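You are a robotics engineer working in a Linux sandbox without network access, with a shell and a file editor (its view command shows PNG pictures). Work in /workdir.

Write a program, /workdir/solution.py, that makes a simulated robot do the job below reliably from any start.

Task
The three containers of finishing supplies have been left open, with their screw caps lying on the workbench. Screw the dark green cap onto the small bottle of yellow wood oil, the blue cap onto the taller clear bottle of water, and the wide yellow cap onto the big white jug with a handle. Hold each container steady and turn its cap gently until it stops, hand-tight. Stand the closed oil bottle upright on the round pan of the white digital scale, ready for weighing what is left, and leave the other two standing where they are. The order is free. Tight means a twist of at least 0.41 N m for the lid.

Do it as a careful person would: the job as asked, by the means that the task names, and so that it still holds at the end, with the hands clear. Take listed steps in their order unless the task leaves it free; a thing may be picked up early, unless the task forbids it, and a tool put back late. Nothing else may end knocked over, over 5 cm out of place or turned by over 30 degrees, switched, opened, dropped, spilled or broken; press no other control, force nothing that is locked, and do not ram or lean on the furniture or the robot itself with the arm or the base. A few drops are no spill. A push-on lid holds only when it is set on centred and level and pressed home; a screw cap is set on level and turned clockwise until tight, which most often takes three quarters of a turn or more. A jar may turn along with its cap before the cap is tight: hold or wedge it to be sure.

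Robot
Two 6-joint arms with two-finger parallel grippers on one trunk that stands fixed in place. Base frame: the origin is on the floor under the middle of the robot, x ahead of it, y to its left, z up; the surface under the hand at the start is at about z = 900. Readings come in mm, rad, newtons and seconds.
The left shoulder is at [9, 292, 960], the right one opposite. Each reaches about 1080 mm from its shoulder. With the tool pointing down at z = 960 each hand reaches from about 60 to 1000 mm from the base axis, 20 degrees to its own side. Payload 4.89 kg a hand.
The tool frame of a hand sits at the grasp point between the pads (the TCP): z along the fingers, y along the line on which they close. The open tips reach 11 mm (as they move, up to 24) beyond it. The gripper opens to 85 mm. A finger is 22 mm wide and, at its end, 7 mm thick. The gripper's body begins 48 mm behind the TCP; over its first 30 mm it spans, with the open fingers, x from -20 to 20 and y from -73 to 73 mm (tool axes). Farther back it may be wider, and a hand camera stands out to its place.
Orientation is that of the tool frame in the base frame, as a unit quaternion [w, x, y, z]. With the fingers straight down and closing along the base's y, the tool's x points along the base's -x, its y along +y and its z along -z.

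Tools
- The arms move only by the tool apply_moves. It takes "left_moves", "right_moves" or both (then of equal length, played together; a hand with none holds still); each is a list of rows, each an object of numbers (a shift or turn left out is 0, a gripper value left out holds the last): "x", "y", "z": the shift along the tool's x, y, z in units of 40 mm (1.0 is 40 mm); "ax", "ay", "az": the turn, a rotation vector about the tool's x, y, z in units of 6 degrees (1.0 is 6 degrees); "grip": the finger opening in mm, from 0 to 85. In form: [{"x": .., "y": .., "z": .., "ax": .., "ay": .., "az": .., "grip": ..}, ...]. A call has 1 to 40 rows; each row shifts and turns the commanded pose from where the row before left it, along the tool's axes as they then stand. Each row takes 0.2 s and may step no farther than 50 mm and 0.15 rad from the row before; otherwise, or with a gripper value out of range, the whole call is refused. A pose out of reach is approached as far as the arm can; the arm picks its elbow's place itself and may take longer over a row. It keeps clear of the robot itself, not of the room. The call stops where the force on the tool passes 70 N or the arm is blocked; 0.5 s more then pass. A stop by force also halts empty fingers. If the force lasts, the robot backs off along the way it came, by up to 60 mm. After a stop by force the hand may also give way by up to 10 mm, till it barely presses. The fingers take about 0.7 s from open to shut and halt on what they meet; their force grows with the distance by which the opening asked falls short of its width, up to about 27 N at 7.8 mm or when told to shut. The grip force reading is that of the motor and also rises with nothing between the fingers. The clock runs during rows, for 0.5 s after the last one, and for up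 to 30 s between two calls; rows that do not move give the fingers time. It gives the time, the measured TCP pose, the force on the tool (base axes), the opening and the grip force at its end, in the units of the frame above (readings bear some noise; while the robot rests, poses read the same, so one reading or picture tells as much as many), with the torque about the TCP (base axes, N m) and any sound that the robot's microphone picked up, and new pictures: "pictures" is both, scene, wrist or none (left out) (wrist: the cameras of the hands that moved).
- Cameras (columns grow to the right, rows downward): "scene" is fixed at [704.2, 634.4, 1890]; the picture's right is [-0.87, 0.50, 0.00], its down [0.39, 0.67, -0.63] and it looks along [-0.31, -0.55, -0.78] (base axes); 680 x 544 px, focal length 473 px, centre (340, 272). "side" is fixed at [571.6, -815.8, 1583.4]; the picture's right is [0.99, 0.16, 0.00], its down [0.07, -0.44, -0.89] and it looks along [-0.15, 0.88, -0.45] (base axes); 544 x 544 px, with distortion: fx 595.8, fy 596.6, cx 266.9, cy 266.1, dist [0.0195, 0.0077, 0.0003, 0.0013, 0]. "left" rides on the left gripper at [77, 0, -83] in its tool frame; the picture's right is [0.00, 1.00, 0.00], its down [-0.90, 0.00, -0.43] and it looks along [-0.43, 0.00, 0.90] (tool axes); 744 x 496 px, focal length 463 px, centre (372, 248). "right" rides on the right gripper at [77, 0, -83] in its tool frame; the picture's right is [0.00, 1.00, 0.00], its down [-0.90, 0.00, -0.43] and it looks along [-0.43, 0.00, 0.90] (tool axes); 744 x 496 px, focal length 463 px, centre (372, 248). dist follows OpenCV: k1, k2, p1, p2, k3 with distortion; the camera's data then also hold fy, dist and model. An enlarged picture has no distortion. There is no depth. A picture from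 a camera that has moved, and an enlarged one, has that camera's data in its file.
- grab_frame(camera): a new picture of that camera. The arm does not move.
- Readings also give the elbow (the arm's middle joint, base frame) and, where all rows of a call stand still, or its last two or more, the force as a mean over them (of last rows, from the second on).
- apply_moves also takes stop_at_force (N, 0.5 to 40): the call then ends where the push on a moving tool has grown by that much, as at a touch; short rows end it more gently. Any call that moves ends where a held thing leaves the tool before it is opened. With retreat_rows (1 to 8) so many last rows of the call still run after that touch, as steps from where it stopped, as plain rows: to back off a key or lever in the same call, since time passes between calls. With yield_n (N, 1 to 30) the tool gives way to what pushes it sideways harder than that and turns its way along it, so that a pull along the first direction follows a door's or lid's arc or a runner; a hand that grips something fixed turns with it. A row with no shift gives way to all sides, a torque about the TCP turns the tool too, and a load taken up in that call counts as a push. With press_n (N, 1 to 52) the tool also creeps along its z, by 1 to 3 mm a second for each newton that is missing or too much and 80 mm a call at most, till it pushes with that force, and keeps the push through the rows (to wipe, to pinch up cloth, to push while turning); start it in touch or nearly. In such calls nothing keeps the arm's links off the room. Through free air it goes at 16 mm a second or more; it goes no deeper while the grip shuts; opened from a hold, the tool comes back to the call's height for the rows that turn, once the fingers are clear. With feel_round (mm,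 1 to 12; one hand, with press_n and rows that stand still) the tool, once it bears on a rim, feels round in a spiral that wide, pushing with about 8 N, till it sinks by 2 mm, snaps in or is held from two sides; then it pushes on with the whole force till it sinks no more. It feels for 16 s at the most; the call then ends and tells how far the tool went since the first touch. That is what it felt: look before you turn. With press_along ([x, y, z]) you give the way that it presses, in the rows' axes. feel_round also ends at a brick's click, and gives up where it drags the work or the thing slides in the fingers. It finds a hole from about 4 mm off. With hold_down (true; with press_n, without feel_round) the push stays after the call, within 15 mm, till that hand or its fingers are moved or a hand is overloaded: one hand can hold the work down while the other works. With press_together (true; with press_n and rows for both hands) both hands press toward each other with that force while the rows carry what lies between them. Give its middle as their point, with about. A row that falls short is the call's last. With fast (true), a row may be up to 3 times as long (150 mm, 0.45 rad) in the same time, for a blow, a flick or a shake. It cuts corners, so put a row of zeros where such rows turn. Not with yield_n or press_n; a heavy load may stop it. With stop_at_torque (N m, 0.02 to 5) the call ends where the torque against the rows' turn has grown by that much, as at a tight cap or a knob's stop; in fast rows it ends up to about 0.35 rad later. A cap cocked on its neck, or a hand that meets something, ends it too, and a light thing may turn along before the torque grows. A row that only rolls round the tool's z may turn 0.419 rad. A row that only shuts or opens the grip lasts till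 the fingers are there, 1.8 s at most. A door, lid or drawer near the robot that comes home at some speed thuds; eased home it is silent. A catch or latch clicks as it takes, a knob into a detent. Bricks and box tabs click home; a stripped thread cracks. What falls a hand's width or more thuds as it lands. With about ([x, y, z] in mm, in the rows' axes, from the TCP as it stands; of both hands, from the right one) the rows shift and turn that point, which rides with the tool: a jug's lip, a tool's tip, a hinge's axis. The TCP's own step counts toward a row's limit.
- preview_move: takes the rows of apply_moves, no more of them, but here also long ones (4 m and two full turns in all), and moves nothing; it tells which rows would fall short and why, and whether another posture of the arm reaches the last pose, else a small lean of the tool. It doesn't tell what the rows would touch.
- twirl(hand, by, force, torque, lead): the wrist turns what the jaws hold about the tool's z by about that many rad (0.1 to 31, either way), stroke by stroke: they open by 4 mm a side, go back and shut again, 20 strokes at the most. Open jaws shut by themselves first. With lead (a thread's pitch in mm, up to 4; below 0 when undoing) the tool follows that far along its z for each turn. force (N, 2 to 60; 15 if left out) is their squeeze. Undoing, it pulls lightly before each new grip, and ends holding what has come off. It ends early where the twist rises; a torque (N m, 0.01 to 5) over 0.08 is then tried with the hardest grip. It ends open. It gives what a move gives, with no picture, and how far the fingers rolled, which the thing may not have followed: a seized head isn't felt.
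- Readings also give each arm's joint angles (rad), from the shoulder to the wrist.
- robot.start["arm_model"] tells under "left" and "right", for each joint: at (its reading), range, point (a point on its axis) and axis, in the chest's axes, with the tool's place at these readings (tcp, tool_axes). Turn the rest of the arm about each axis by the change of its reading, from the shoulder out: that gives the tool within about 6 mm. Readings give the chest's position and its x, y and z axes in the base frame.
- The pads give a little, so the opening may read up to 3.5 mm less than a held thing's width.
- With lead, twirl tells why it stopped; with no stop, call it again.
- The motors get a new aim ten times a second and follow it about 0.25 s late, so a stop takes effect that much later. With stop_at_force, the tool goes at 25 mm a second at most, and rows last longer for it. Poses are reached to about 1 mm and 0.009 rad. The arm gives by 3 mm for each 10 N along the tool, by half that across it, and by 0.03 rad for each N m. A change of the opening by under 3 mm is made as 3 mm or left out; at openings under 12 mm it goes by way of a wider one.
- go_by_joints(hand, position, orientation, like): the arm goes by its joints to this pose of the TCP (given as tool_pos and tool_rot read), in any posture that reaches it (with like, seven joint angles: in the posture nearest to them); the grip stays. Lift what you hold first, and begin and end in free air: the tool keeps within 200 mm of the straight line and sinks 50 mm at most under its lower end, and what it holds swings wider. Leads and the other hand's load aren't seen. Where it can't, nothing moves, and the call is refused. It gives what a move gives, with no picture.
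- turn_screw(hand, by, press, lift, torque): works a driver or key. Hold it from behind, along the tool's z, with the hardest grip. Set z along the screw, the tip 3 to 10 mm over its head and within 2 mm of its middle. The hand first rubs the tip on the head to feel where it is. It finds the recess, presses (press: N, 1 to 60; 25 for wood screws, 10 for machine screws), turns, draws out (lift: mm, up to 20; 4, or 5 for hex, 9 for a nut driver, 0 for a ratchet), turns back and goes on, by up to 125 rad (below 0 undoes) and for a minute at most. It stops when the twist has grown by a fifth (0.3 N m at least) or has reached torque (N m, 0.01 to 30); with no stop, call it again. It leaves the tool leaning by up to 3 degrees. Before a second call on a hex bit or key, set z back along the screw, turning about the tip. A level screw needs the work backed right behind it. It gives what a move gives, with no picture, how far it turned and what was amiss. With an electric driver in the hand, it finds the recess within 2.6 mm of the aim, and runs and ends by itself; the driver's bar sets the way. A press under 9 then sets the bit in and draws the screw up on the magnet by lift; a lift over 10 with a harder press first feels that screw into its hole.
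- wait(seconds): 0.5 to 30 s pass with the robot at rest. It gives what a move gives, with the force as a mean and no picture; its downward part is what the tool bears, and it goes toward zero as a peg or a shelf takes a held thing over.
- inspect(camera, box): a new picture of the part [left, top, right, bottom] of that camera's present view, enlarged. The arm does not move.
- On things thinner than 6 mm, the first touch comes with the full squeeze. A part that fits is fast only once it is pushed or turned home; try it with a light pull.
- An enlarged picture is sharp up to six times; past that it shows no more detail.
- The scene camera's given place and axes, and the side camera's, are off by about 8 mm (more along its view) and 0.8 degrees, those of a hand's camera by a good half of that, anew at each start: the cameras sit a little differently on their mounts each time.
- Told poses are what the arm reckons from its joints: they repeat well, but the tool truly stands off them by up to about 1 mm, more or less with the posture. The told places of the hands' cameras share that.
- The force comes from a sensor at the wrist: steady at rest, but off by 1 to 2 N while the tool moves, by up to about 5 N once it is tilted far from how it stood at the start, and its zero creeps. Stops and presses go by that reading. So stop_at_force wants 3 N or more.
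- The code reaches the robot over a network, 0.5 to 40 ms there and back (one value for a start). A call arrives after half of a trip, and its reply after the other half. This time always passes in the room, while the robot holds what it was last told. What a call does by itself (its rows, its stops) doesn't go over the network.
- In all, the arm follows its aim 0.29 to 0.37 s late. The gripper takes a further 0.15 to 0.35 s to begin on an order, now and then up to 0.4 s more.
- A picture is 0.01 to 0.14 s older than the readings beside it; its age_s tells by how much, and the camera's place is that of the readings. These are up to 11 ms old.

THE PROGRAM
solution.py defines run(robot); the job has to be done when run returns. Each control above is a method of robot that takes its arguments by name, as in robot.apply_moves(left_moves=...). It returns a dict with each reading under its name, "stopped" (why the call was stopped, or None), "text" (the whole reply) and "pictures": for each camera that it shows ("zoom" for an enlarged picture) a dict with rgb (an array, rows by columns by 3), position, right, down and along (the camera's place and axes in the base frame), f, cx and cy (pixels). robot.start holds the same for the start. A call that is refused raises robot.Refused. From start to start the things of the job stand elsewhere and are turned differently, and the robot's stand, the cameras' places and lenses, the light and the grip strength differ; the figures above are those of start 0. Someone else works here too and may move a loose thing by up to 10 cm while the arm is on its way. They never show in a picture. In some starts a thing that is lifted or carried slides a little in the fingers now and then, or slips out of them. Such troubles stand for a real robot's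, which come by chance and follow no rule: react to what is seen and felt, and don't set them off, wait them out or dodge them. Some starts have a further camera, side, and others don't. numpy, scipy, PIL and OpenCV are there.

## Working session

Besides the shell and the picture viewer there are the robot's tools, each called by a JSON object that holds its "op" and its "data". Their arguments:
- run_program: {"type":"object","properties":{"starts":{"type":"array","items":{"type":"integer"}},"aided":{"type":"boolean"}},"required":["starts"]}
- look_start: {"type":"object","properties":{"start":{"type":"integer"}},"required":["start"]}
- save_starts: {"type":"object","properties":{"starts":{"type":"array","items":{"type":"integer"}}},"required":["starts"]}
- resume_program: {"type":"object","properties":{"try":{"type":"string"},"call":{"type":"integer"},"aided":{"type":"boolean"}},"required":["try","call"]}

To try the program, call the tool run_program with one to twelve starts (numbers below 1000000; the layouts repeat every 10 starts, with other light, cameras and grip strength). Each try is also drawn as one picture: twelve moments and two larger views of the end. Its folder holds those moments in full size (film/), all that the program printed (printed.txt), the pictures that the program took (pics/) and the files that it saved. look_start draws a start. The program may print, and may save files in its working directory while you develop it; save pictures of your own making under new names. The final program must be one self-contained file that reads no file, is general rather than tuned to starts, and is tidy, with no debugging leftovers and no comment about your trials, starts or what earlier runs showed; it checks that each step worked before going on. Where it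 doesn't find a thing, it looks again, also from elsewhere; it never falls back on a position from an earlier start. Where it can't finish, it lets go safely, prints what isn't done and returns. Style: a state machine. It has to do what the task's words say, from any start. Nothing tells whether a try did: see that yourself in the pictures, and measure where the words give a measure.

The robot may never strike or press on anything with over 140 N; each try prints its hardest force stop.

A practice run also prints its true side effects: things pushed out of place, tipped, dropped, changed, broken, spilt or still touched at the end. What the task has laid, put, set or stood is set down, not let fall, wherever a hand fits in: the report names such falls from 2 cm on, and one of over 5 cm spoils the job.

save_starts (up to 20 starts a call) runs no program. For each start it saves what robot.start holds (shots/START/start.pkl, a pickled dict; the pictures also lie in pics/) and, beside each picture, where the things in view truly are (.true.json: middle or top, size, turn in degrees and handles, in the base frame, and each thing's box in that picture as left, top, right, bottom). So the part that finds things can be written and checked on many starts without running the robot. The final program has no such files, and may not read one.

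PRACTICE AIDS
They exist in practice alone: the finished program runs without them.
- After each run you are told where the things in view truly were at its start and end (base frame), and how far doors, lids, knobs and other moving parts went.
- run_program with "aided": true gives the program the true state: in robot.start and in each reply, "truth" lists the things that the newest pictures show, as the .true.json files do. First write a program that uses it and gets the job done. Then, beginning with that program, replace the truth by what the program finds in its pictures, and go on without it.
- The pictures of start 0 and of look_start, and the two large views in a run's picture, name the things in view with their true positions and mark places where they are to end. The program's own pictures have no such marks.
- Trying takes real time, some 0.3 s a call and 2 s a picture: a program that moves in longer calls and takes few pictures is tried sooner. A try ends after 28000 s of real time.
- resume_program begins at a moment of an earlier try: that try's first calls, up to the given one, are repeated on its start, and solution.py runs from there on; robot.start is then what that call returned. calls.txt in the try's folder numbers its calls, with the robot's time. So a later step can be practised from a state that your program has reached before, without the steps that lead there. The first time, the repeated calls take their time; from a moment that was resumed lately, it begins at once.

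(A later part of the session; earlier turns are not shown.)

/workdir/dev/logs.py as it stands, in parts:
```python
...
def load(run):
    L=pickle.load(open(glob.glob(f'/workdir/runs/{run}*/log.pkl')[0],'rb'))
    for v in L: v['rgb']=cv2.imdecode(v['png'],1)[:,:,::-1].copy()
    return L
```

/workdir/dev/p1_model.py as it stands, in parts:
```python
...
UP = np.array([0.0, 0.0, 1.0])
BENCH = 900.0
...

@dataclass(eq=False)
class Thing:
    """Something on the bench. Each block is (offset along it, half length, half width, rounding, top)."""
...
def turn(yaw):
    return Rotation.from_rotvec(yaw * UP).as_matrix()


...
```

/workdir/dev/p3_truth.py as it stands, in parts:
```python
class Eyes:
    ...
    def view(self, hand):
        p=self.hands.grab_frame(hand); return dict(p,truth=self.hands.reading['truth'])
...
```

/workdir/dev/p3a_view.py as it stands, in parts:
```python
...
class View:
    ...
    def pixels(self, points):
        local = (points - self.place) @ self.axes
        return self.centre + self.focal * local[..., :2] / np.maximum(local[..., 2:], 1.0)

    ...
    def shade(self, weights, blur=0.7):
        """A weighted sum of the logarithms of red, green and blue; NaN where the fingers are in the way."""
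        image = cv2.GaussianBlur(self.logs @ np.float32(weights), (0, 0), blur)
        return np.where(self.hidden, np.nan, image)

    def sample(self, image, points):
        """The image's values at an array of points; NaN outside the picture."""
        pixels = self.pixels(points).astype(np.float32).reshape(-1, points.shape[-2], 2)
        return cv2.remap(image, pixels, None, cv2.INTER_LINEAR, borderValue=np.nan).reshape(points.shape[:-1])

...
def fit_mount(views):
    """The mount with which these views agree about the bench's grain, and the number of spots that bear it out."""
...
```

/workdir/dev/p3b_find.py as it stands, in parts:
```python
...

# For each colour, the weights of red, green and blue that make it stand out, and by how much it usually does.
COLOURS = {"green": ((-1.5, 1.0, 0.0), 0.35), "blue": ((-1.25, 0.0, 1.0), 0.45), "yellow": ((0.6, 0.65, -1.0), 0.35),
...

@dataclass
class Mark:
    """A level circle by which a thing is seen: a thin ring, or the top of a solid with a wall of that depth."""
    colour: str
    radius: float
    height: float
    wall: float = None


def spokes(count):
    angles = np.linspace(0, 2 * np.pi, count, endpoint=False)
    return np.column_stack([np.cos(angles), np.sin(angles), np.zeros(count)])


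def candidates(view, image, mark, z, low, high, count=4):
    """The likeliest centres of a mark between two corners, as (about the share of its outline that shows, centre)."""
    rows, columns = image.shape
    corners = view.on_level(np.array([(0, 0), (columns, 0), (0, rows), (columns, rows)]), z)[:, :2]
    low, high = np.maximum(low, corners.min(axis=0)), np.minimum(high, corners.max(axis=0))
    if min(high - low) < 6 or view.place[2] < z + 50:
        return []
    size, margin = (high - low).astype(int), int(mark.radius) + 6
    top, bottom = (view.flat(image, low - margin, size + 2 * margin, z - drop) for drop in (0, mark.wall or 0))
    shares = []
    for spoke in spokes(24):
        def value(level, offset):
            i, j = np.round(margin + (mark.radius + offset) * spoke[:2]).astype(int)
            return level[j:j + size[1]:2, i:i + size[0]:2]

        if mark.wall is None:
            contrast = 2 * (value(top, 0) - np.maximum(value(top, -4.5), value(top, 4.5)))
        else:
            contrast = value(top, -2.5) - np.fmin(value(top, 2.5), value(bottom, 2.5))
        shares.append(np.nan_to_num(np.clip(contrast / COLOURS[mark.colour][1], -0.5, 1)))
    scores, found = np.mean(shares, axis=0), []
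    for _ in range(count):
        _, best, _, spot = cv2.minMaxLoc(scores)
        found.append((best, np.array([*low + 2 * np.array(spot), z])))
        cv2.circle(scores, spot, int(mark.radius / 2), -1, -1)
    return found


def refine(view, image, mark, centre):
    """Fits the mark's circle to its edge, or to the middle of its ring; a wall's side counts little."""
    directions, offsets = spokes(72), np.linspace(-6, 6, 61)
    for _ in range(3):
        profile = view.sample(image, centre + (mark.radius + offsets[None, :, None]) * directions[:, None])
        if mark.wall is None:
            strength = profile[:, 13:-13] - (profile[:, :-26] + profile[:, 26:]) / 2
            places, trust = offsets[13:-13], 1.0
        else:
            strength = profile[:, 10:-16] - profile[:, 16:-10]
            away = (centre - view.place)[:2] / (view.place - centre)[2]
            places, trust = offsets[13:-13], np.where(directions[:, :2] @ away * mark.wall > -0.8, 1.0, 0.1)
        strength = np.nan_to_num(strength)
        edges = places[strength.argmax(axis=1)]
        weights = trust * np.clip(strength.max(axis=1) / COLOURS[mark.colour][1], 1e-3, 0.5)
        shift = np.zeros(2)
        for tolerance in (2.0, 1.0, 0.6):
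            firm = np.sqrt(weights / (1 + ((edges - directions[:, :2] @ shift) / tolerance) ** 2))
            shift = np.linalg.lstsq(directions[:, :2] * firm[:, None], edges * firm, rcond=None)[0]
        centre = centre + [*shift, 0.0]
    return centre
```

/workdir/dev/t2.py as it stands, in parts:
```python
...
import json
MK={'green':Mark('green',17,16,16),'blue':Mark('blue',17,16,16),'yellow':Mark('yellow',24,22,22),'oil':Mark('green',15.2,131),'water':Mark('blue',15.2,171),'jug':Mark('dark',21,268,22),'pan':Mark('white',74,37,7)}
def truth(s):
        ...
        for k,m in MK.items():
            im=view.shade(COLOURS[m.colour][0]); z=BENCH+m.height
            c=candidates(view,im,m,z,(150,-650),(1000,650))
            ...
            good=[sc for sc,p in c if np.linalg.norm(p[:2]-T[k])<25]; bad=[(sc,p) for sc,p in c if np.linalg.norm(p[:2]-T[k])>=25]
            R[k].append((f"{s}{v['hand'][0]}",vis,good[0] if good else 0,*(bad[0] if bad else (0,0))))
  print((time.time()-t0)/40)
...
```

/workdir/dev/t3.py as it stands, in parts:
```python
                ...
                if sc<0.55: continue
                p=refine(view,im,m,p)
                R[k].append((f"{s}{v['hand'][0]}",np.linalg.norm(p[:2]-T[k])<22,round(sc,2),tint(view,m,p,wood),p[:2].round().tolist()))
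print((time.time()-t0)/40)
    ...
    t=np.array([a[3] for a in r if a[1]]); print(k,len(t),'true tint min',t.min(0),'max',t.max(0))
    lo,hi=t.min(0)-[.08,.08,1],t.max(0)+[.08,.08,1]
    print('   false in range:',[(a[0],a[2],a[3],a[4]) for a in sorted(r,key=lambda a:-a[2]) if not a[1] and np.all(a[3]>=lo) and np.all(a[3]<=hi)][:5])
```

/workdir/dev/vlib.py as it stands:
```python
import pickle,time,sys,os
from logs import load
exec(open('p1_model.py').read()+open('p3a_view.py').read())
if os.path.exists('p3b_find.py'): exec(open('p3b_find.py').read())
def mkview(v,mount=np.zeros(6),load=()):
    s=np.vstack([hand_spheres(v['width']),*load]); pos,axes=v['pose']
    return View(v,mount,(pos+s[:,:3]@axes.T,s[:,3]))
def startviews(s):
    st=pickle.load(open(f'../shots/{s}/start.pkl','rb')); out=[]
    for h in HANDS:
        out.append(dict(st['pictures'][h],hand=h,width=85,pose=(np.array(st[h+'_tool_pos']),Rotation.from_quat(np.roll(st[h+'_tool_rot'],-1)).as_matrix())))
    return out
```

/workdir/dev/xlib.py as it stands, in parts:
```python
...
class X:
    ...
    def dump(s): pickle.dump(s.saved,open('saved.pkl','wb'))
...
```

```bash
cd /workdir/dev; python - <<'E'
s=open('p3b_find.py').read()
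s=s.replace('''    """Fits the mark's circle to its edge, or to the middle of its ring; a wall's side counts little."""''','''    """Fits the mark's circle to its edge or ring, where no wall is in front; returns it and the share that fits."""''')
s=s.replace("places, trust = offsets[13:-13], 1.0","trust = np.ones(len(directions))").replace("places, trust = offsets[13:-13], np.where","trust = np.where").replace("edges = places[","edges = offsets[13:-13][")
s=s.replace("    return centre\n","    return centre, np.average((np.abs(edges) < 1.1) & (weights > 0.2 * trust), weights=trust)\n")
open('p3b_find.py','w').write(s)
E
sed -i 's/p=refine(view,im,m,p)/p,fit=refine(view,im,m,p)/; s/p\[:2\].round().tolist()))/p[:2].round().tolist(),round(float(fit),2)))/; s/<22,/<25,/' t3.py
python - <<'E'
s=open('/workdir/dev/t3.py').read()
s=s[:s.index("    lo,hi")]+'''    lo,hi=t.min(0)-[.08,.08,1],t.max(0)+[.08,.08,1]
    print('   true:',[(a[0],a[2],a[5]) for a in sorted(r,key=lambda a:a[5]) if a[1]][:12])
    print('   false:',[(a[0],a[2],a[5],a[4]) for a in sorted(r,key=lambda a:-a[5]) if not a[1] and np.all(a[3]>=lo) and np.all(a[3]<=hi)][:5])
'''
open('/workdir/dev/t3.py','w').write(s)
E
python t3.py
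```

```text
0.28553289771080015
green 23 true tint min [ 0.21 -0.07 -0.84] max [ 0.47  0.14 -0.27]
   true: [('3r', 0.79, 0.25), ('11r', 0.89, 0.75), ('8r', 0.9, 0.77), ('6l', 1.0, 0.84), ('9l', 1.0, 0.86), ('5l', 1.0, 0.88), ('7l', 1.0, 0.88), ('12l', 1.0, 0.88), ('4l', 1.0, 0.91), ('11l', 1.0, 0.94), ('2l', 1.0, 0.95), ('3l', 1.0, 0.95)]
   false: [('13r', 0.8, 0.26, [747.0, 323.0]), ('17r', 0.75, 0.26, [703.0, -592.0]), ('12l', 0.84, 0.25, [689.0, 313.0]), ('15l', 0.84, 0.25, [728.0, 340.0]), ('1l', 0.8, 0.23, [696.0, 349.0])]
blue 40 true tint min [ 0.25  0.34 -0.75] max [0.71 0.69 0.41]
   true: [('5r', 1.0, 0.94), ('15l', 1.0, 0.94), ('19l', 1.0, 0.94), ('1l', 1.0, 0.95), ('2l', 1.0, 0.95), ('3l', 1.0, 0.95), ('8l', 1.0, 0.95), ('9r', 1.0, 0.95), ('12l', 1.0, 0.95), ('13l', 1.0, 0.95), ('13r', 1.0, 0.95), ('18l', 1.0, 0.95)]
   false: [('4l', 0.83, 0.57, [712.0, 285.0]), ('7r', 0.93, 0.57, [868.0, -459.0]), ('17l', 0.75, 0.56, [646.0, 279.0]), ('5l', 0.86, 0.55, [761.0, 347.0]), ('2l', 0.81, 0.5, [706.0, 286.0])]
yellow 38 true tint min [-0.06 -1.06  0.21] max [0.12 0.07 0.71]
   true: [('3l', 0.65, 0.09), ('0l', 0.65, 0.1), ('7l', 0.7, 0.15), ('12l', 0.72, 0.2), ('2l', 0.82, 0.35), ('10l', 0.99, 0.47), ('8l', 0.97, 0.51), ('9l', 1.0, 0.75), ('6l', 0.99, 0.8), ('17l', 1.0, 0.92), ('5l', 1.0, 0.94), ('11l', 1.0, 0.94)]
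   false: [('4l', 0.55, 0.31, [883.0, -148.0]), ('7r', 0.62, 0.31, [624.0, 133.0]), ('15l', 0.68, 0.28, [807.0, -142.0]), ('17r', 0.65, 0.2, [609.0, 134.0]), ('5r', 0.88, 0.18, [712.0, 231.0])]
oil 33 true tint min [ 0.09 -0.12 -0.86] max [ 0.35  0.07 -0.35]
   true: [('12r', 0.62, 0.64), ('18l', 0.58, 0.68), ('0l', 0.67, 0.69), ('4l', 0.59, 0.71), ('8l', 0.65, 0.74), ('10l', 0.67, 0.75), ('9r', 0.6, 0.79), ('7r', 0.94, 0.9), ('8r', 0.99, 0.9), ('14r', 0.79, 0.9), ('17r', 0.6, 0.9), ('1r', 1.0, 0.94)]
   false: []
water 33 true tint min [ 0.22  0.38 -0.59] max [ 0.5   0.58 -0.04]
   true: [('0l', 0.86, 0.6), ('10l', 0.9, 0.71), ('12r', 0.69, 0.76), ('1l', 0.9, 0.78), ('3r', 0.87, 0.86), ('13l', 0.99, 0.89), ('0r', 1.0, 0.9), ('4l', 1.0, 0.93), ('7r', 1.0, 0.96), ('17l', 1.0, 0.96), ('14l', 1.0, 0.97), ('19l', 1.0, 0.97)]
   false: []
jug 11 true tint min [ 0.15  0.1  -0.6 ] max [ 0.2   0.16 -0.29]
   true: [('13r', 0.69, 0.34), ('5r', 0.82, 0.35), ('4r', 0.8, 0.42), ('5r', 0.76, 0.46), ('18r', 0.87, 0.63), ('8r', 0.91, 0.64), ('11r', 0.91, 0.67), ('9r', 0.84, 0.72), ('0r', 1.0, 0.75), ('1r', 1.0, 0.8), ('10r', 1.0, 0.96)]
   false: [('2l', 0.64, 0.81, [494.0, 81.0]), ('5l', 0.57, 0.72, [434.0, 140.0]), ('12l', 0.66, 0.72, [489.0, 90.0]), ('19l', 0.61, 0.65, [381.0, 47.0]), ('2r', 0.68, 0.45, [501.0, -49.0])]
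pan 19 true tint min [0.16 0.13 0.43] max [0.2  0.17 0.65]
   true: [('5l', 0.56, 0.15), ('17l', 0.61, 0.22), ('19l', 0.57, 0.25), ('13l', 0.65, 0.32), ('6l', 0.62, 0.36), ('9l', 0.67, 0.39), ('4l', 0.87, 0.5), ('18l', 0.7, 0.5), ('1l', 0.86, 0.55), ('11l', 0.95, 0.55), ('14l', 0.94, 0.55), ('16l', 0.8, 0.56)]
   false: [('18l', 0.62, 0.22, [674.0, 332.0]), ('2r', 0.64, 0.21, [798.0, -297.0]), ('19r', 0.6, 0.21, [671.0, -277.0]), ('15l', 0.61, 0.17, [752.0, 366.0]), ('14r', 0.56, 0.14, [574.0, -434.0])]
```

```bash
cd /workdir/dev; cat > t4.py <<'E'
from t2 import *
L=load('011')
M={'left':fit_mount([mkview(L[i]) for i in [0,1,2,3,10,12,14]])[0],'right':fit_mount([mkview(L[i]) for i in [4,5,6,7,11,13,15]])[0]}
pickle.dump(M,open('tmp/M011.pkl','wb'))
def rect(view,c,yaw,z,half,s):
    u,v=np.meshgrid(np.arange(-half,half,1/s),np.arange(half,-half,-1/s)); P=np.dstack([u,v,0*u])@turn(yaw).T+[*c,z]
    im=np.dstack([view.sample(np.ascontiguousarray(view.logs[...,i]),P) for i in (2,1,0)]); im=np.nan_to_num(np.exp(im)-8).clip(0,255).astype(np.uint8)
    ov=im.copy()
    for a in range(-100,101,20):
        cv2.line(ov,(int((a+half)*s),0),(int((a+half)*s),9999),(0,255,0)); cv2.line(ov,(0,int((a+half)*s)),(9999,int((a+half)*s)),(0,255,0))
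    return cv2.addWeighted(im,.8,ov,.2,0)
ims=[rect(mkview(L[i],M[L[i]['hand']]),(477,-200),np.radians(176),BENCH+205,110,1.7) for i in (4,5,6,11)]
for s in (1,8,4,9):
    T=truth(s); v=mkview(startviews(s)[1]); m=MK['jug']; im=v.shade(COLOURS['dark'][0]); c=candidates(v,im,m,BENCH+268,T['jug']-25,T['jug']+25)[0][1]; c,_=refine(v,im,m,c)
    ims.append(rect(v,c[:2],np.radians(T['jug_yaw']),BENCH+205,110,1.7))
ims+=[rect(mkview(L[i],M[L[i]['hand']]),(781,292),0,BENCH+37,110,1.7) for i in (0,3,12,14)]
cv2.imwrite('tmp/s.png',np.vstack([np.hstack(ims[k:k+4]) for k in range(0,12,4)]))
E
python t4.py
```

```text
(no output)
```

View /workdir/dev/tmp/s.png

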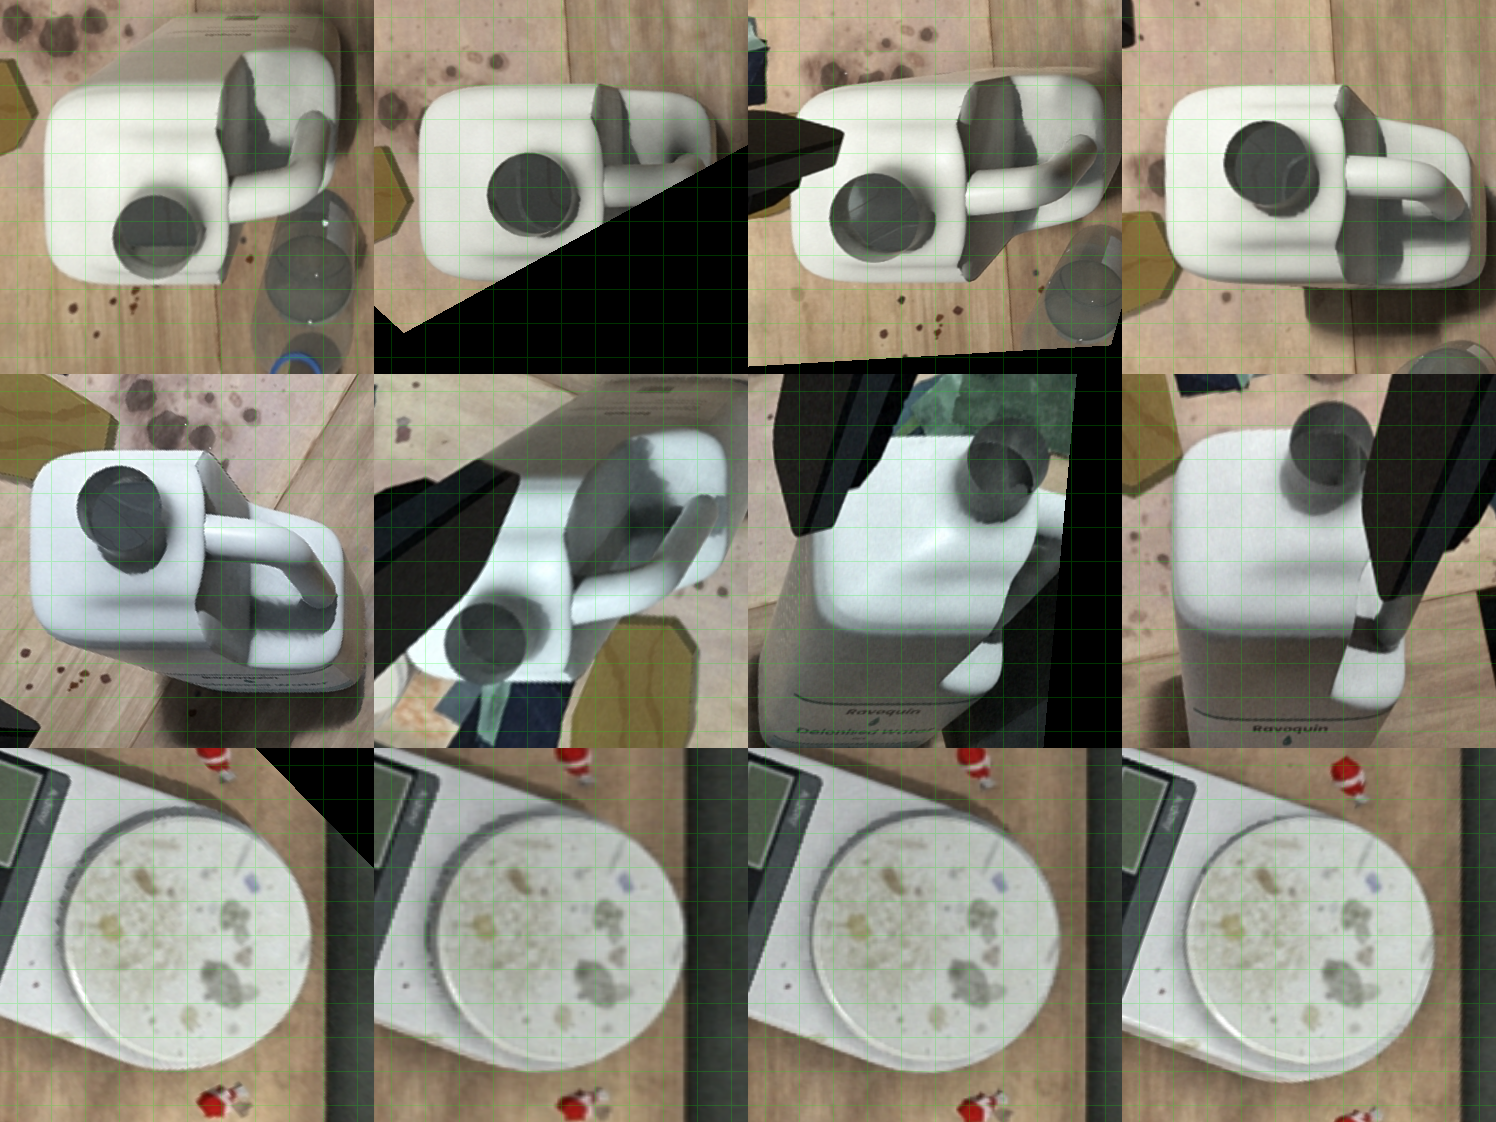

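```bash
cd /workdir/dev; python - <<'E'
s=open('p3b_find.py').read()
a=s.index('# For each colour'); b=s.index('def spokes')
s=s[:a]+'''@dataclass
class Colour:
    weights: tuple   # of the logarithms of red, green and blue, for a shade in which it stands out
    contrast: float  # by how much it usually does so
    low: tuple       # least and greatest green over red, blue over green and green, next to the bench's
    high: tuple


COLOURS = {
    "green": Colour((-1.5, 1.0, 0.0), 0.35, (0.03, -0.25, -9), (0.65, 0.22, 0.25)),
    "blue": Colour((-1.25, 0.0, 1.0), 0.45, (0.12, 0.25, -9), (1.2, 1.1, 9)),
    "yellow": Colour((0.6, 0.65, -1.0), 0.35, (-0.25, -9, -9), (0.25, 0.15, 9)),
    "dark": Colour((-1 / 3, -1 / 3, -1 / 3), 0.6, (0.0, -0.05, -9), (0.35, 0.3, 0.1)),
    "white": Colour((-0.2, 0.0, 0.9), 0.15, (0.06, 0.03, -0.2), (0.3, 0.3, 9)),
}


'''+s[b:]
s=s.replace("COLOURS[mark.colour][1]","COLOURS[mark.colour].contrast")
s+='''

def jug_outline():
    """The edges of the jug's white top and handle, around its neck: points, and the ways out from them."""
    edges = [((u, 58, 205), (0, 1, 0)) for u in range(-54, 16, 10)]
    edges += [((-84, v, 205), (-1, 0, 0)) for v in (5, 15, 25)]
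    edges += [((-56 - 28 * np.cos(a), 30 + 28 * np.sin(a), 205), (-np.cos(a), np.sin(a), 0)) for a in (0.4, 0.8, 1.2)]
    edges += [((24, v, z), (1, 0, 0)) for v, z in ((22, 232), (32, 224), (42, 215), (50, 209))]
    edges += [((u, 12, 220), (0, 1, 0)) for u in (34, 42, 50)]
    edges = np.array(edges, float)
    return np.concatenate([edges, edges * [1, -1, 1]]).transpose(1, 0, 2)


def jug_yaw(view, neck):
    """Which way the handle of a jug with its neck at this place points, and about the share of its outline seen."""
    image, (points, outward) = view.shade(COLOURS["white"].weights), jug_outline()
    yaws = np.radians(np.arange(-180, 180, 1.0))
    turns = Rotation.from_rotvec(yaws[:, None] * UP).as_matrix().transpose(0, 2, 1)
    shares = []
    for width in (2, 5):
        inside, outside = (view.sample(image, (points + side * outward) @ turns + [*neck[:2], BENCH]) for side in (-width, width))
        shares.append(np.nan_to_num(np.clip((inside - outside) / (0.06 * width), -0.5, 1)).mean(axis=1))
    best = np.sum(shares, axis=0).argmax()
    return yaws[best], shares[1][best]


def tint(view, mark, centre, wood):
    """A mark's green over red, blue over green and green, next to those of the bench."""
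    radii = mark.radius * np.array([1.0] if mark.wall is None else [0.4, 0.8])
    points = centre + radii[:, None, None] * spokes(36)
    red, green, blue = [np.nanmedian(view.sample(view.shade(weights), points)) for weights in np.eye(3)] - wood
    return np.array([green - red, blue - green, green])
'''
open('p3b_find.py','w').write(s)
s=open('p1_model.py').read()
if 'class Mark' not in s:
    s=s.replace('''@dataclass(eq=False)
class Thing:''','''@dataclass
class Mark:
    """A level circle by which a thing is seen: a thin ring, or the top of a solid with a wall of that depth."""
    colour: str
    radius: float
    height: float
    wall: float = None


@dataclass(eq=False)
class Thing:''')
    open('p1_model.py','w').write(s)
E
sed -i 's/COLOURS\[m.colour\]\[0\]/COLOURS[m.colour].weights/; s/Mark(.white.,74,37,7)/Mark("white",73,37,0)/' t2.py
cat > t5.py <<'E'
from t2 import *
L=load('011'); M=pickle.load(open('tmp/M011.pkl','rb')); T=truth(0)
wood={h:np.median(mkview(L[i]).logs[mkview(L[i]).hidden==0],axis=0) for h,i in (('left',3),('right',7))}
def rep(view,k,m,T,w,tag):
    im=view.shade(COLOURS[m.colour].weights)
    for sc,p in candidates(view,im,m,BENCH+m.height,(150,-650),(1000,650)):
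        if sc<0.55: continue
        p,fit=refine(view,im,m,p); ok=np.linalg.norm(p[:2]-T[k])<25
        if not ok and fit<0.45: continue
        e=''
        if k=='jug':
            y,sh=jug_yaw(view,p); e=f"yaw err {(np.degrees(y)-T['jug_yaw']+180)%360-180:.0f} share {sh:.2f}"
        print(tag,k,'OK ' if ok else 'BAD',f'{sc:.2f} fit {fit:.2f}',np.round(p[:2]-T[k],1),np.round(tint(view,m,p,w),2),e)
for i in list(range(16)):
    view=mkview(L[i],M[L[i]['hand']])
    for k in ('jug','pan'): rep(view,k,MK[k],T,wood[L[i]['hand']],i)
for i,k,m in [(16,'green',MK['green']),(17,'green',MK['green']),(19,'oil',MK['oil']),(20,'oil',MK['oil']),(21,'oil',MK['oil'])]+[(i,'oil',Mark('green',17,151.5,16)) for i in (22,23,25,26,31,32)]:
    rep(mkview(L[i],M[L[i]['hand']]),k,m,T,wood[L[i]['hand']],i)
for s in range(20):
    for v in startviews(s):
        view=mkview(v); rep(view,'jug',MK['jug'],truth(s),np.median(view.logs[view.hidden==0],axis=0),f"{s}{v['hand'][0]}")
E
python t5.py 2>&1 | grep -v Warn
```

```text
0 pan OK  0.94 fit 0.82 [ 0.3 -2.5] [0.18 0.16 0.72] 
1 pan OK  0.92 fit 0.76 [-0. -3.] [0.18 0.15 0.59] 
2 jug BAD 0.78 fit 0.64 [-78.9 662.7] [-0.2  -0.31 -0.48] yaw err -68 share 0.17
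2 pan OK  0.98 fit 0.75 [ 0.  -2.6] [0.18 0.15 0.67] 
3 pan OK  0.95 fit 0.78 [ 0.  -2.2] [0.18 0.16 0.62] 
4 jug OK  0.92 fit 0.82 [ -5.  -10.2] [ 0.17  0.15 -0.5 ] yaw err 11 share 0.41
5 jug OK  1.00 fit 0.86 [-5.8 -3.5] [ 0.18  0.15 -0.63] yaw err 6 share 0.49
6 jug OK  0.93 fit 0.77 [-10.5  -7.2] [ 0.17  0.16 -0.51] yaw err 8 share 0.41
7 jug BAD 0.85 fit 0.61 [-73.5 -50. ] [ 0.12  0.1  -0.38] yaw err -90 share 0.21
8 pan OK  0.94 fit 0.82 [ 0.2 -2.4] [0.17 0.15 0.67] 
9 jug BAD 0.85 fit 0.62 [-73.4 -50.4] [ 0.11  0.11 -0.53] yaw err 15 share 0.22
10 pan OK  0.72 fit 0.60 [-0.2 -2.4] [0.18 0.14 0.6 ] 
11 jug OK  1.00 fit 0.82 [-6.5  1.6] [ 0.17  0.15 -0.52] yaw err -9 share 0.51
11 pan OK  0.60 fit 0.64 [ 1.7 -3.7] [0.17 0.16 0.33] 
12 pan OK  0.91 fit 0.74 [ 0.9 -2.1] [0.19 0.16 0.64] 
14 pan OK  0.90 fit 0.72 [ 0.8 -2.7] [0.18 0.15 0.7 ] 
16 green OK  1.00 fit 0.96 [ 0.7 -1.8] [ 0.4   0.   -1.25] 
17 green OK  1.00 fit 0.98 [ 0.6 -1.6] [ 0.43 -0.01 -1.25] 
19 oil OK  0.98 fit 1.00 [ 1.2 -1.3] [ 0.28  0.07 -1.01] 
20 oil OK  0.95 fit 1.00 [ 1.4 -1.3] [ 0.28 -0.03 -1.75] 
21 oil OK  0.68 fit 0.94 [ 0.8 -1.1] [ 0.26  0.06 -1.75] 
22 oil OK  1.00 fit 0.95 [-0.5 -2.1] [ 0.4   0.01 -2.12] 
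23 oil OK  1.00 fit 0.96 [-1.7  0.3] [ 0.28  0.07 -0.11] 
23 oil BAD 0.92 fit 0.52 [118.  242.2] [ 0.11  0.24 -0.99] 
25 oil OK  0.88 fit 0.98 [-1.2 -0.5] [0.28 0.07 0.03] 
25 oil BAD 0.87 fit 0.50 [140.1 192.7] [ 0.17  0.23 -0.81] 
26 oil OK  1.00 fit 0.95 [-0.3 -3.4] [ 0.45 -0.05 -0.89] 
26 oil BAD 0.77 fit 0.86 [  -7.1 -127.6] [ 0.17  0.2  -0.38] 
31 oil OK  1.00 fit 1.00 [-1. -2.] [ 0.51 -0.06 -1.42] 
31 oil OK  0.74 fit 0.26 [-24.   -5.4] [ 0.11  0.14 -0.86] 
32 oil OK  1.00 fit 0.96 [-1.  -2.1] [ 0.46 -0.02 -1.89] 
0r jug OK  1.00 fit 0.75 [-14.8  -0.5] [ 0.2   0.16 -0.38] yaw err -1 share 0.36
1r jug OK  1.00 fit 0.80 [-16.   -9.7] [ 0.2   0.15 -0.42] yaw err -15 share 0.38
2l jug BAD 0.64 fit 0.81 [-168.8  458. ] [ 0.18  0.1  -0.21] yaw err -132 share 0.05
2r jug BAD 0.68 fit 0.45 [-162.4  327.8] [ 0.18  0.11 -0.32] yaw err 69 share 0.12
3l jug BAD 0.67 fit 0.50 [-12.1 650.8] [ 0.19  0.3  -0.44] yaw err 90 share 0.41
3r jug BAD 0.63 fit 0.48 [ -8.6 476.5] [ 0.22  0.26 -0.34] yaw err 114 share 0.16
4l jug BAD 0.73 fit 0.52 [ 46.9 613.6] [ 0.28  0.3  -0.45] yaw err 156 share 0.27
4r jug OK  0.80 fit 0.42 [-11.5  20.5] [ 0.17  0.11 -0.51] yaw err -133 share 0.24
5l jug BAD 0.57 fit 0.72 [-93.  483.6] [ 0.18  0.13 -0.34] yaw err -89 share 0.08
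5r jug OK  0.82 fit 0.35 [  0.6 -13.3] [ 0.22  0.1  -0.5 ] yaw err 0 share 0.54
5r jug OK  0.76 fit 0.46 [-20.4   9.9] [ 0.17  0.11 -0.4 ] yaw err 86 share 0.30
7r jug BAD 0.74 fit 0.49 [-31.8 -79.5] [ 0.34 -0.02 -0.5 ] yaw err -171 share 0.30
8r jug OK  0.91 fit 0.64 [-17.9  13.9] [ 0.17  0.11 -0.53] yaw err -172 share 0.32
8r jug BAD 0.72 fit 0.50 [-71.5 349.7] [ 0.29  0.29 -0.52] yaw err -103 share 0.25
9r jug OK  0.84 fit 0.72 [-18.2   4.4] [ 0.16  0.11 -0.49] yaw err -44 share 0.31
10r jug OK  1.00 fit 0.96 [-5.7  1.7] [ 0.18  0.15 -0.34] yaw err 1 share 0.58
11l jug BAD 0.68 fit 0.48 [-20.5 358.4] [ 0.25  0.32 -0.42] yaw err -88 share 0.17
11r jug OK  0.91 fit 0.67 [-7.1  0.1] [ 0.2   0.16 -0.3 ] yaw err -11 share 0.33
12l jug BAD 0.66 fit 0.72 [-173.7  466.9] [ 0.17  0.1  -0.24] yaw err 133 share 0.18
13r jug OK  0.69 fit 0.34 [-10.5   2. ] [ 0.17  0.11 -0.57] yaw err 165 share 0.20
14l jug BAD 0.75 fit 0.47 [ 48.1 608.6] [ 0.28  0.32 -0.44] yaw err 159 share 0.26
18r jug OK  0.87 fit 0.63 [-15.9   6.1] [ 0.15  0.11 -0.44] yaw err -17 share 0.39
19l jug BAD 0.61 fit 0.65 [-158.   313.9] [ 0.16  0.14 -0.38] yaw err -134 share 0.20
```

```bash
cd /workdir/dev; cat > t6.py <<'E'
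from t2 import *
L=load('011'); M=pickle.load(open('tmp/M011.pkl','rb'))
ims=[]
for i in (4,5,6,11):
    view=mkview(L[i],M[L[i]['hand']]); c=view.pixels(np.array([477,-201,1155.])); k=4; o=(c-55).astype(int)
    im=np.pad(L[i]['rgb'][:,:,::-1],((60,60),(60,60),(0,0)))[o[1]+60:o[1]+170,o[0]+60:o[0]+170]
    im=(255*(cv2.resize(im,None,fx=k,fy=k,interpolation=cv2.INTER_CUBIC)/255.)**0.7).astype(np.uint8); raw=im.copy()
    for z,col in ((268,(0,0,255)),(255,(0,255,0)),(240,(255,0,0))):
        for p in (view.pixels(np.array([477,-201,900.+z])+21*spokes(48))-o+0.5)*k: cv2.circle(im,tuple(p.astype(int)),1,col,-1)
    ims.append(np.vstack([raw,im]))
cv2.imwrite('tmp/s.png',np.hstack(ims))
E
python t6.py
```

```text
(no output)
```

View /workdir/dev/tmp/s.png

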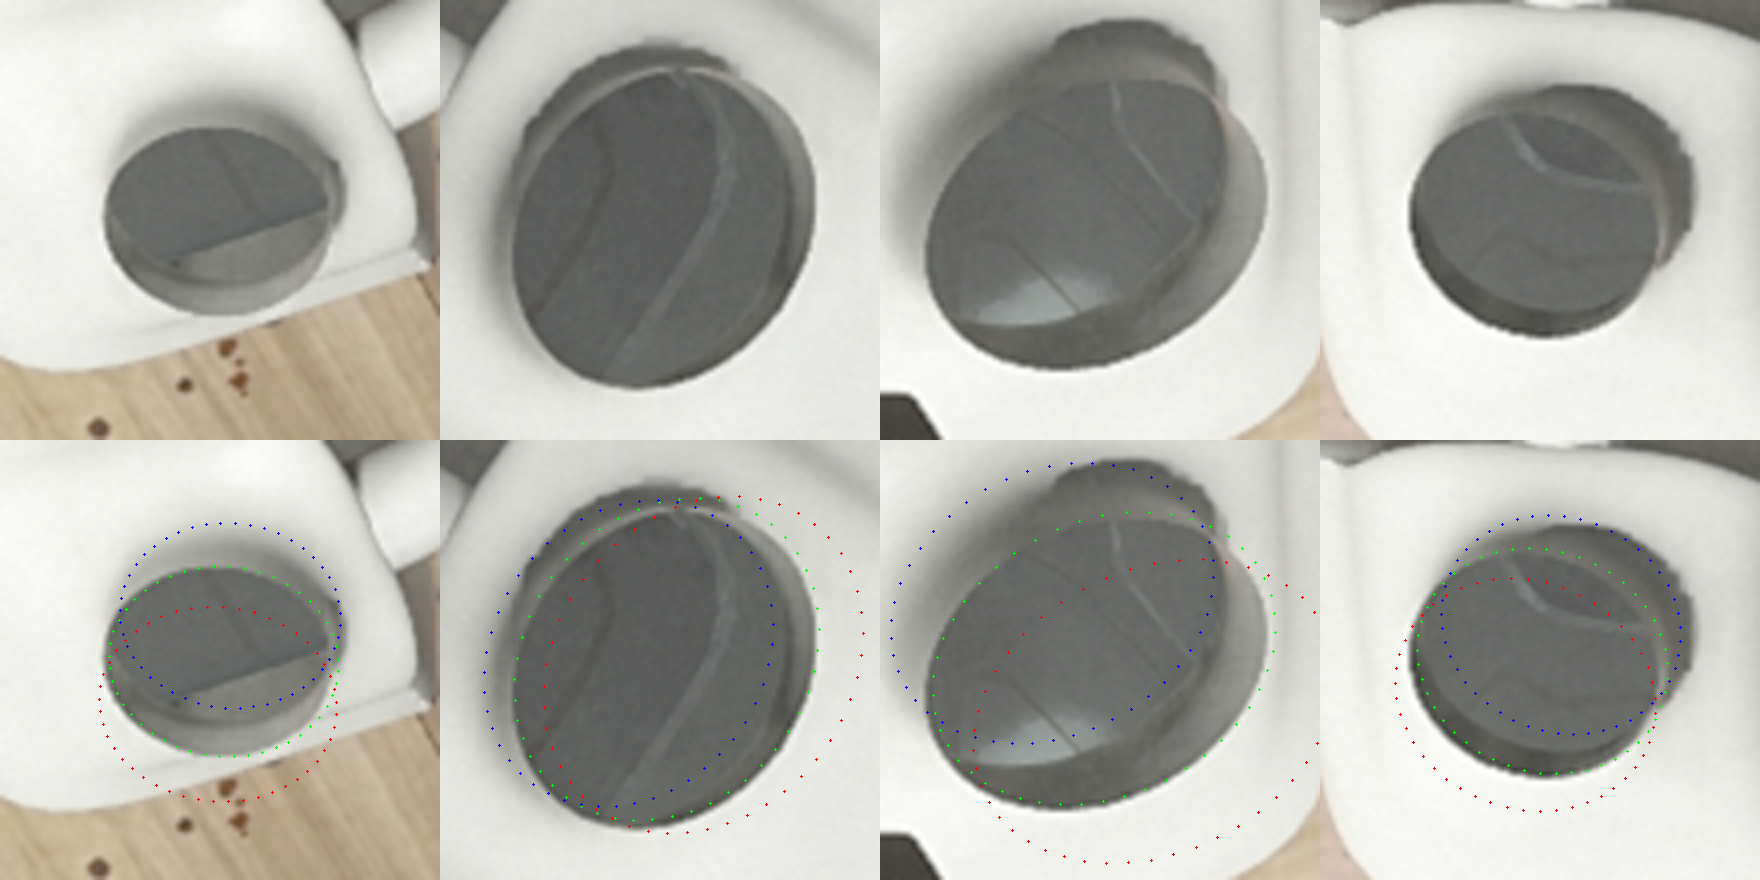

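```bash
cd /workdir; ls runs; cat dev/e7.py | head -50; for r in runs/008* runs/009*; do echo $r; head -c 2500 $r/printed.txt; done
```

```text
002_start0
003_start0
004_start0
005_start0
006_start0
007_start0
008_start9
009_start9
010_start0
011_start0
def run(robot):
    x=X(robot)
    x.show=lambda h,tag='': print(x.last['stopped']) if x.last['stopped'] and 'asked' not in x.last['stopped'] else None
    T={t['name']:t for t in robot.start['truth'] if t['name']!='lid'}
    j=T['deionised water jug']; c=np.array(j['centre'],float); a=np.radians(j['yaw']); U=np.array([np.cos(a),np.sin(a),0]);V=np.array([-np.sin(a),np.cos(a),0])
    h='right'
    # shoulder limit with the left arm
    for y in (400,450,500,550):
        x.go('left',[330,y,1330],down(0)); print(x.last['left_joint angles'])
    x.go('left',[400,250,1330],down(0))
    x.grip(h,0)
    R=down(j['yaw']+90-180*round((j['yaw']+90)/180))
    for u,v in ((-40,0),(-55,0),(-70,0),(-82,0),(-70,45),(-40,50),(0,50),(0,60),(50,0),(75,0)):
        p=c+u*U+v*V; p[2]=1210
        x.go(h,p,R); p[2]=1185; x.go(h,p,R)
        x.do(h,[dict(z=0.1)]*22,stop_at_force=4)
        pp=x.pose(h)[0]; print(u,v,'tip z',round(pp[2]-24-900,1),x.last[h+'_wrist_force'],np.round(pp[:2]-p[:2],1))
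        p[2]=1210; x.go(h,p,R)
    x.grip(h,70)
    cap=[t for t in robot.start['truth'] if t['name']=='lid' and t['size'][0]>40][0]['centre']
    x.go(h,[cap[0],cap[1],1230],down(0)); x.go(h,[cap[0],cap[1],980],down(0)); x.go(h,[cap[0],cap[1],926],down(0),step=15)
    x.grip(h,0); x.brief(h)
    x.pic(h,'y0')
    x.go(h,[cap[0],cap[1],1260],down(0)); x.go(h,[c[0],c[1],1270],down(0)); x.pic(h,'y1'); x.go(h,[c[0],c[1],1203],down(0),step=15)
    x.q(h,[dict(z=0.05)]*14,stop_at_force=4)
    x.q(h,[{}]*5,press_n=6)
    if x.pose(h)[0][2]>1190: x.q(h,[{}]*5,press_n=8,feel_round=5)
    done=False
    for s in range(6):
        for k in range(6):
            x.q(h,[dict(az=1.25)]*2,press_n=6)
            if x.last[h+'_torque'][2]>0.3: done=True;break
        if done: break
        x.grip(h,58)
        x.do(h,x.rows(h,x.pose(h)[0]+[0,0,2],down(0)))
        x.grip(h,0)
    for k in range(14):
        x.q(h,[dict(az=0.4)],press_n=6)
        if x.last[h+'_torque'][2]>0.62: break
    print(x.truth(('lid','jug')))
    x.dump()
runs/008_start9
[-0.45, -0.449, 0.0, 1.395, 0.942, 1.564, -0.45]
[-0.625, -0.442, 0.0, 1.389, 0.949, 1.573, -0.625]
[-0.785, -0.424, 0.0, 1.384, 0.962, 1.573, -0.778]
[-0.909, -0.382, 0.0, 1.365, 0.986, 1.571, -0.913]
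-40 0 tip z 234.4 [-0.2, 0.1, 1.5] [-0.4  1.1]
-55 0 tip z 226.3 [-0.5, 0.5, 0.9] [-0.3  0.1]
-70 0 tip z 217.3 [0.2, 0.0, 1.1] [-0.1  0. ]
-82 0 tip z 210.1 [-0.2, 0.4, 0.9] [0.5 0.2]
-70 45 tip z 214.9 [0.0, -0.1, 1.7] [0.2 0.3]
-40 50 tip z 222.2 [0.3, -0.5, 0.5] [0.9 0.1]
0 50 tip z 224.6 [0.7, -0.1, 0.6] [0.7 0.3]
0 60 tip z 215.2 [0.5, -0.4, 0.6] [0.3 0.3]
50 0 tip z 225.0 [0.1, -0.3, 1.0] [0.1 0. ]
75 0 tip z 215.9 [-0.5, -0.5, 0.9] [-0.1 -1.1]
t 76.4 yaw 0.1 p [400.1, -200.7, 926.2] F [-0.2, 0.0, 0.2] Tz 0.03 w 47.6 
t 85.3 yaw 0.3 p [539.3, -266.8, 1178.6] F [0.5, -0.5, 1.0] Tz 0.02 w 47.6 stopped in row 14 (right hand): the force on the tool changed by as mu
t 87.0 yaw 0.3 p [539.2, -266.8, 1178.5] F [0.6, 0.5, 7.1] Tz 0.03 w 47.6 
t 88.0 yaw -14.6 p [539.2, -266.7, 1178.3] F [0.1, 0.1, 4.6] Tz 0.08 w 47.6 
t 89.0 yaw -29.4 p [539.3, -266.7, 1178.2] F [-0.2, 0.7, 4.7] Tz 0.05 w 47.6 
t 90.1 yaw -44.5 p [539.3, -267.0, 1178.0] F [0.3, 1.0, 5.3] Tz 0.06 w 47.6 
t 91.1 yaw -59.3 p [539.3, -267.1, 1177.8] F [0.7, 1.1, 5.2] Tz 0.07 w 47.6 
t 92.2 yaw -74.6 p [539.3, -267.2, 1177.7] F [0.6, 0.4, 5.4] Tz 0.08 w 47.6 
t 93.2 yaw -89.6 p [539.2, -267.2, 1177.5] F [0.7, -0.3, 5.7] Tz 0.07 w 47.6 
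t 101.0 yaw -14.9 p [538.9, -267.2, 1177.7] F [-0.2, -0.8, 6.0] Tz 0.07 w 47.3 
t 102.1 yaw -30.0 p [538.8, -267.2, 1177.5] F [0.2, -0.2, 6.2] Tz 0.05 w 47.3 
t 103.1 yaw -44.9 p [538.8, -266.8, 1177.6] F [0.7, 0.3, 4.1] Tz 0.06 w 47.3 
t 104.2 yaw -60.1 p [538.9, -266.9, 1177.5] F [0.2, 0.6, 6.8] Tz 0.03 w 47.3 
t 105.2 yaw -75.1 p [538.9, -266.8, 1177.3] F [-0.2, 1.1, 4.6] Tz 0.07 w 46.8 
t 106.2 yaw -90.2 p [538.8, -266.8, 1177.1] F [0.1, 1.2, 4.0] Tz 0.06 w 46.8 
t 114.1 yaw -14.9 p [538.8, -267.1, 1177.1] F [-1.0, -0.8, 8.8] Tz 0.06 w 47.6 
t 115.1 yaw -29.8 p [538.7, -267.2, 1176.8] F [-1.1, -0.7, 5.4] Tz 0.06 w 47.6 
t 116.2 yaw -44.7 p [538.7, -267.1, 1176.6] F [-1.8, -1.5, 6.3] Tz 0.05 w 47.6 
t 117.4 yaw -59.9 p [538.7, -267.1, 1176.4] F [-0.9, -2.0, 4.0] Tz 0.06 w 47.6 
t 118.4 yaw -74.0 p [538.7, -267.1, 1176.3] F [-1.6, -1.2, 5.9] Tz 0.46 w 47.6 
t 119.3 yaw -76.3 p [538.7, -267.1, 1176.3] F [-1.8, -1.4, 6.2] Tz 0.55 w 48.1 
t 120.1 yaw -78.5 p [538.7, -267.1, 1176.3] F [-1.9, -1.4, 6.7] Tz 0.61 w 47.6 
t 121.0 yaw -81.1 p [538.7, -267.0, 1176.3] F [-1.runs/009_start9
t 121.8 yaw -82.5 p [538.7, -267.1, 1176.2] F [-1.8, -1.6, 6.0] Tz 0.71 w 47.6 
t 122.7 yaw -84.4 p [538.7, -267.1, 1176.2] F [-2.2, -1.7, 6.0] Tz 0.72 w 47.6 
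t 123.5 yaw -85.9 p [538.7, -267.0, 1176.1] F [-1.7, -1.8, 5.7] Tz 0.76 w 47.6 
t 124.3 yaw -88.1 p [538.7, -267.0, 1176.1] F [-1.5, -1.7, 6.0] Tz 0.78 w 47.6 
[('r jug', [539.0, -267.0, 1034.0], -102.0, 0), ('lid', [539.0, -267.0, 1161.0], 3.0, 0)]
t 125.5 yaw -90.0 p [538.7, -267.0, 1176.1] F [-1.5, -2.1, 5.9] Tz 0.63 w 47.6 
t 126.3 yaw -91.5 p [538.7, -267.0, 1176.1] F [-0.9, -0.9, 5.9] Tz 0.83 w 47.6 
t 127.2 yaw -93.4 p [538.8, -266.5, 1175.8] F [-0.7, -0.3, 6.1] Tz 0.71 w 47.6 
t 128.0 yaw -95.2 p [539.3, -266.6, 1175.8] F [-0.5, 1.6, 6.4] Tz 0.75 w 47.6 
[('r jug', [540.0, -267.0, 1034.0], -105.0, 0), ('lid', [540.0, -267.0, 1160.0], -4.0, 0)]
t 128.9 yaw -97.1 p [539.1, -266.8, 1175.8] F [2.6, 0.7, 3.3] Tz 0.74 w 47.6 
t 129.7 yaw -99.0 p [539.3, -266.3, 1175.8] F [-0.9, -0.1, 5.9] Tz 0.71 w 47.6 
t 130.6 yaw -100.2 p [539.2, -266.5, 1175.8] F [2.2, 1.2, 6.4] Tz 0.8 w 47.6 
t 131.4 yaw -102.3 p [539.1, -266.7, 1175.7] F [-1.5, 0.4, 6.2] Tz 0.84 w 47.6 
[('r jug', [540.0, -266.0, 1034.0], -111.0, 0), ('lid', [540.0, -266.0, 1160.0], -10.0, 0)]
t 132.3 yaw -104.0 p [539.2, -266.5, 1175.7] F [-1.0, -1.0, 6.3] Tz 0.8 w 47.6 
t 133.1 yaw -105.9 p [538.9, -266.7, 1175.7] F [1.3, 0.3, 5.9] Tz 0.74 w 47.6 
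t 134.0 yaw -107.5 p [539.1, -266.5, 1175.6] F [-0.9, 1.3, 6.4] Tz 0.88 w 47.6 
t 134.8 yaw -109.6 p [539.6, -266.6, 1175.6] F [0.3, 1.2, 5.9] Tz 0.77 w 47.6 
[('r jug', [540.0, -266.0, 1034.0], -117.0, 0), ('lid', [540.0, -266.0, 1160.0], -16.0, 0)]
t 135.9 yaw -115.6 p [538.9, -266.3, 1175.8] F [0.2, -0.9, 6.1] Tz 0.73 w 47.6 
t 136.9 yaw -121.4 p [539.2, -266.1, 1175.7] F [-0.9, -1.2, 4.2] Tz 0.88 w 47.6 
t 138.0 yaw -127.3 p [539.2, -266.2, 1175.6] F [1.7, 1.9, 3.8] Tz 0.86 w 47.3 
[('r jug', [540.0, -265.0, 1034.0], -133.0, 0), ('lid', [540.0, -265.0, 1160.0], -31.0, 0)]
dict_keys(['stopped', 'text', 'clock', 'left_tool_pos', 'left_tool_rot', 'left_wrist_force', 'left_torque', 'left_grip_width', 'left_gripper_force', 'left_joint angles', 'left_elbow', 'right_tool_pos', 'right_tool_rot', 'right_wrist_force', 'right_torque', 'right_grip_width', 'right_gripper_force', 'right_joint angles', 'right_elbow', "right joints allow a turn about the tool's z of", 'chest position', 'chest axes', 'truth', 'pictures'])
```

```bash
cd /workdir/dev; sed -i "s/Mark('dark',21,268,22)/Mark('dark',21,255,12)/" t2.py; python t5.py 2>&1 | grep -v Warn | grep jug | awk '$3=="OK" || $6>0.6 || $NF>0.4'
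```

```text
2 jug BAD 0.73 fit 0.84 [-73.  677.7] [-0.21 -0.31 -0.48] yaw err 96 share 0.17
4 jug OK  0.95 fit 0.98 [ 1.  -1.6] [ 0.17  0.15 -0.5 ] yaw err 0 share 0.94
5 jug OK  1.00 fit 0.84 [ 0.3 -2.2] [ 0.18  0.16 -0.62] yaw err -2 share 0.69
6 jug OK  0.95 fit 0.93 [ 0.5 -2.1] [ 0.17  0.16 -0.5 ] yaw err 0 share 0.85
7 jug BAD 0.74 fit 0.61 [-65.3 -45.4] [ 0.11  0.1  -0.38] yaw err 13 share 0.30
9 jug BAD 0.74 fit 0.61 [-65.2 -45.9] [ 0.1   0.1  -0.54] yaw err 13 share 0.30
11 jug OK  0.89 fit 0.96 [ 0.6 -2.6] [ 0.17  0.15 -0.52] yaw err -2 share 0.91
0r jug OK  0.93 fit 0.94 [-4.  -3.9] [ 0.19  0.16 -0.37] yaw err -2 share 0.91
1r jug OK  0.82 fit 0.95 [ -4.6 -11.1] [ 0.19  0.16 -0.42] yaw err -3 share 0.92
2l jug BAD 0.62 fit 0.73 [-155.9  453. ] [ 0.18  0.11 -0.21] yaw err -22 share 0.03
3l jug BAD 0.79 fit 0.46 [  2.8 653.9] [ 0.26  0.3  -0.46] yaw err 81 share 0.46
3r jug BAD 0.65 fit 0.55 [-71.8  49.8] [ 0.18  0.12 -0.55] yaw err 73 share 0.43
3r jug OK  0.63 fit 0.13 [-8.7  6.4] [ 0.17  0.11 -0.25] yaw err -61 share 0.16
4r jug OK  0.84 fit 0.69 [-11.   19.3] [ 0.17  0.12 -0.37] yaw err -133 share 0.26
5r jug OK  0.79 fit 0.49 [-8.6 -2.2] [ 0.17  0.1  -0.4 ] yaw err 15 share 0.30
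8r jug OK  0.93 fit 0.81 [-4.6  8.8] [ 0.18  0.1  -0.52] yaw err 1 share 0.51
9r jug OK  0.82 fit 0.85 [-4.  -1.4] [ 0.16  0.11 -0.5 ] yaw err -4 share 0.55
10r jug OK  0.87 fit 0.93 [6.2 0. ] [ 0.18  0.15 -0.34] yaw err 0 share 0.92
11r jug OK  0.94 fit 0.98 [ 4.5 -1.1] [ 0.2   0.16 -0.3 ] yaw err -2 share 0.89
13r jug OK  0.68 fit 0.27 [  3.  -11.1] [ 0.17  0.1  -0.57] yaw err 168 share 0.35
14r jug OK  0.85 fit 0.68 [-15.7  18.5] [ 0.17  0.11 -0.48] yaw err -132 share 0.36
14r jug OK  0.60 fit 0.12 [0.1 5.2] [ 0.21  0.1  -0.56] yaw err 3 share 0.57
18r jug OK  0.84 fit 0.65 [-0.2  0.4] [ 0.15  0.11 -0.44] yaw err 0 share 0.54
```

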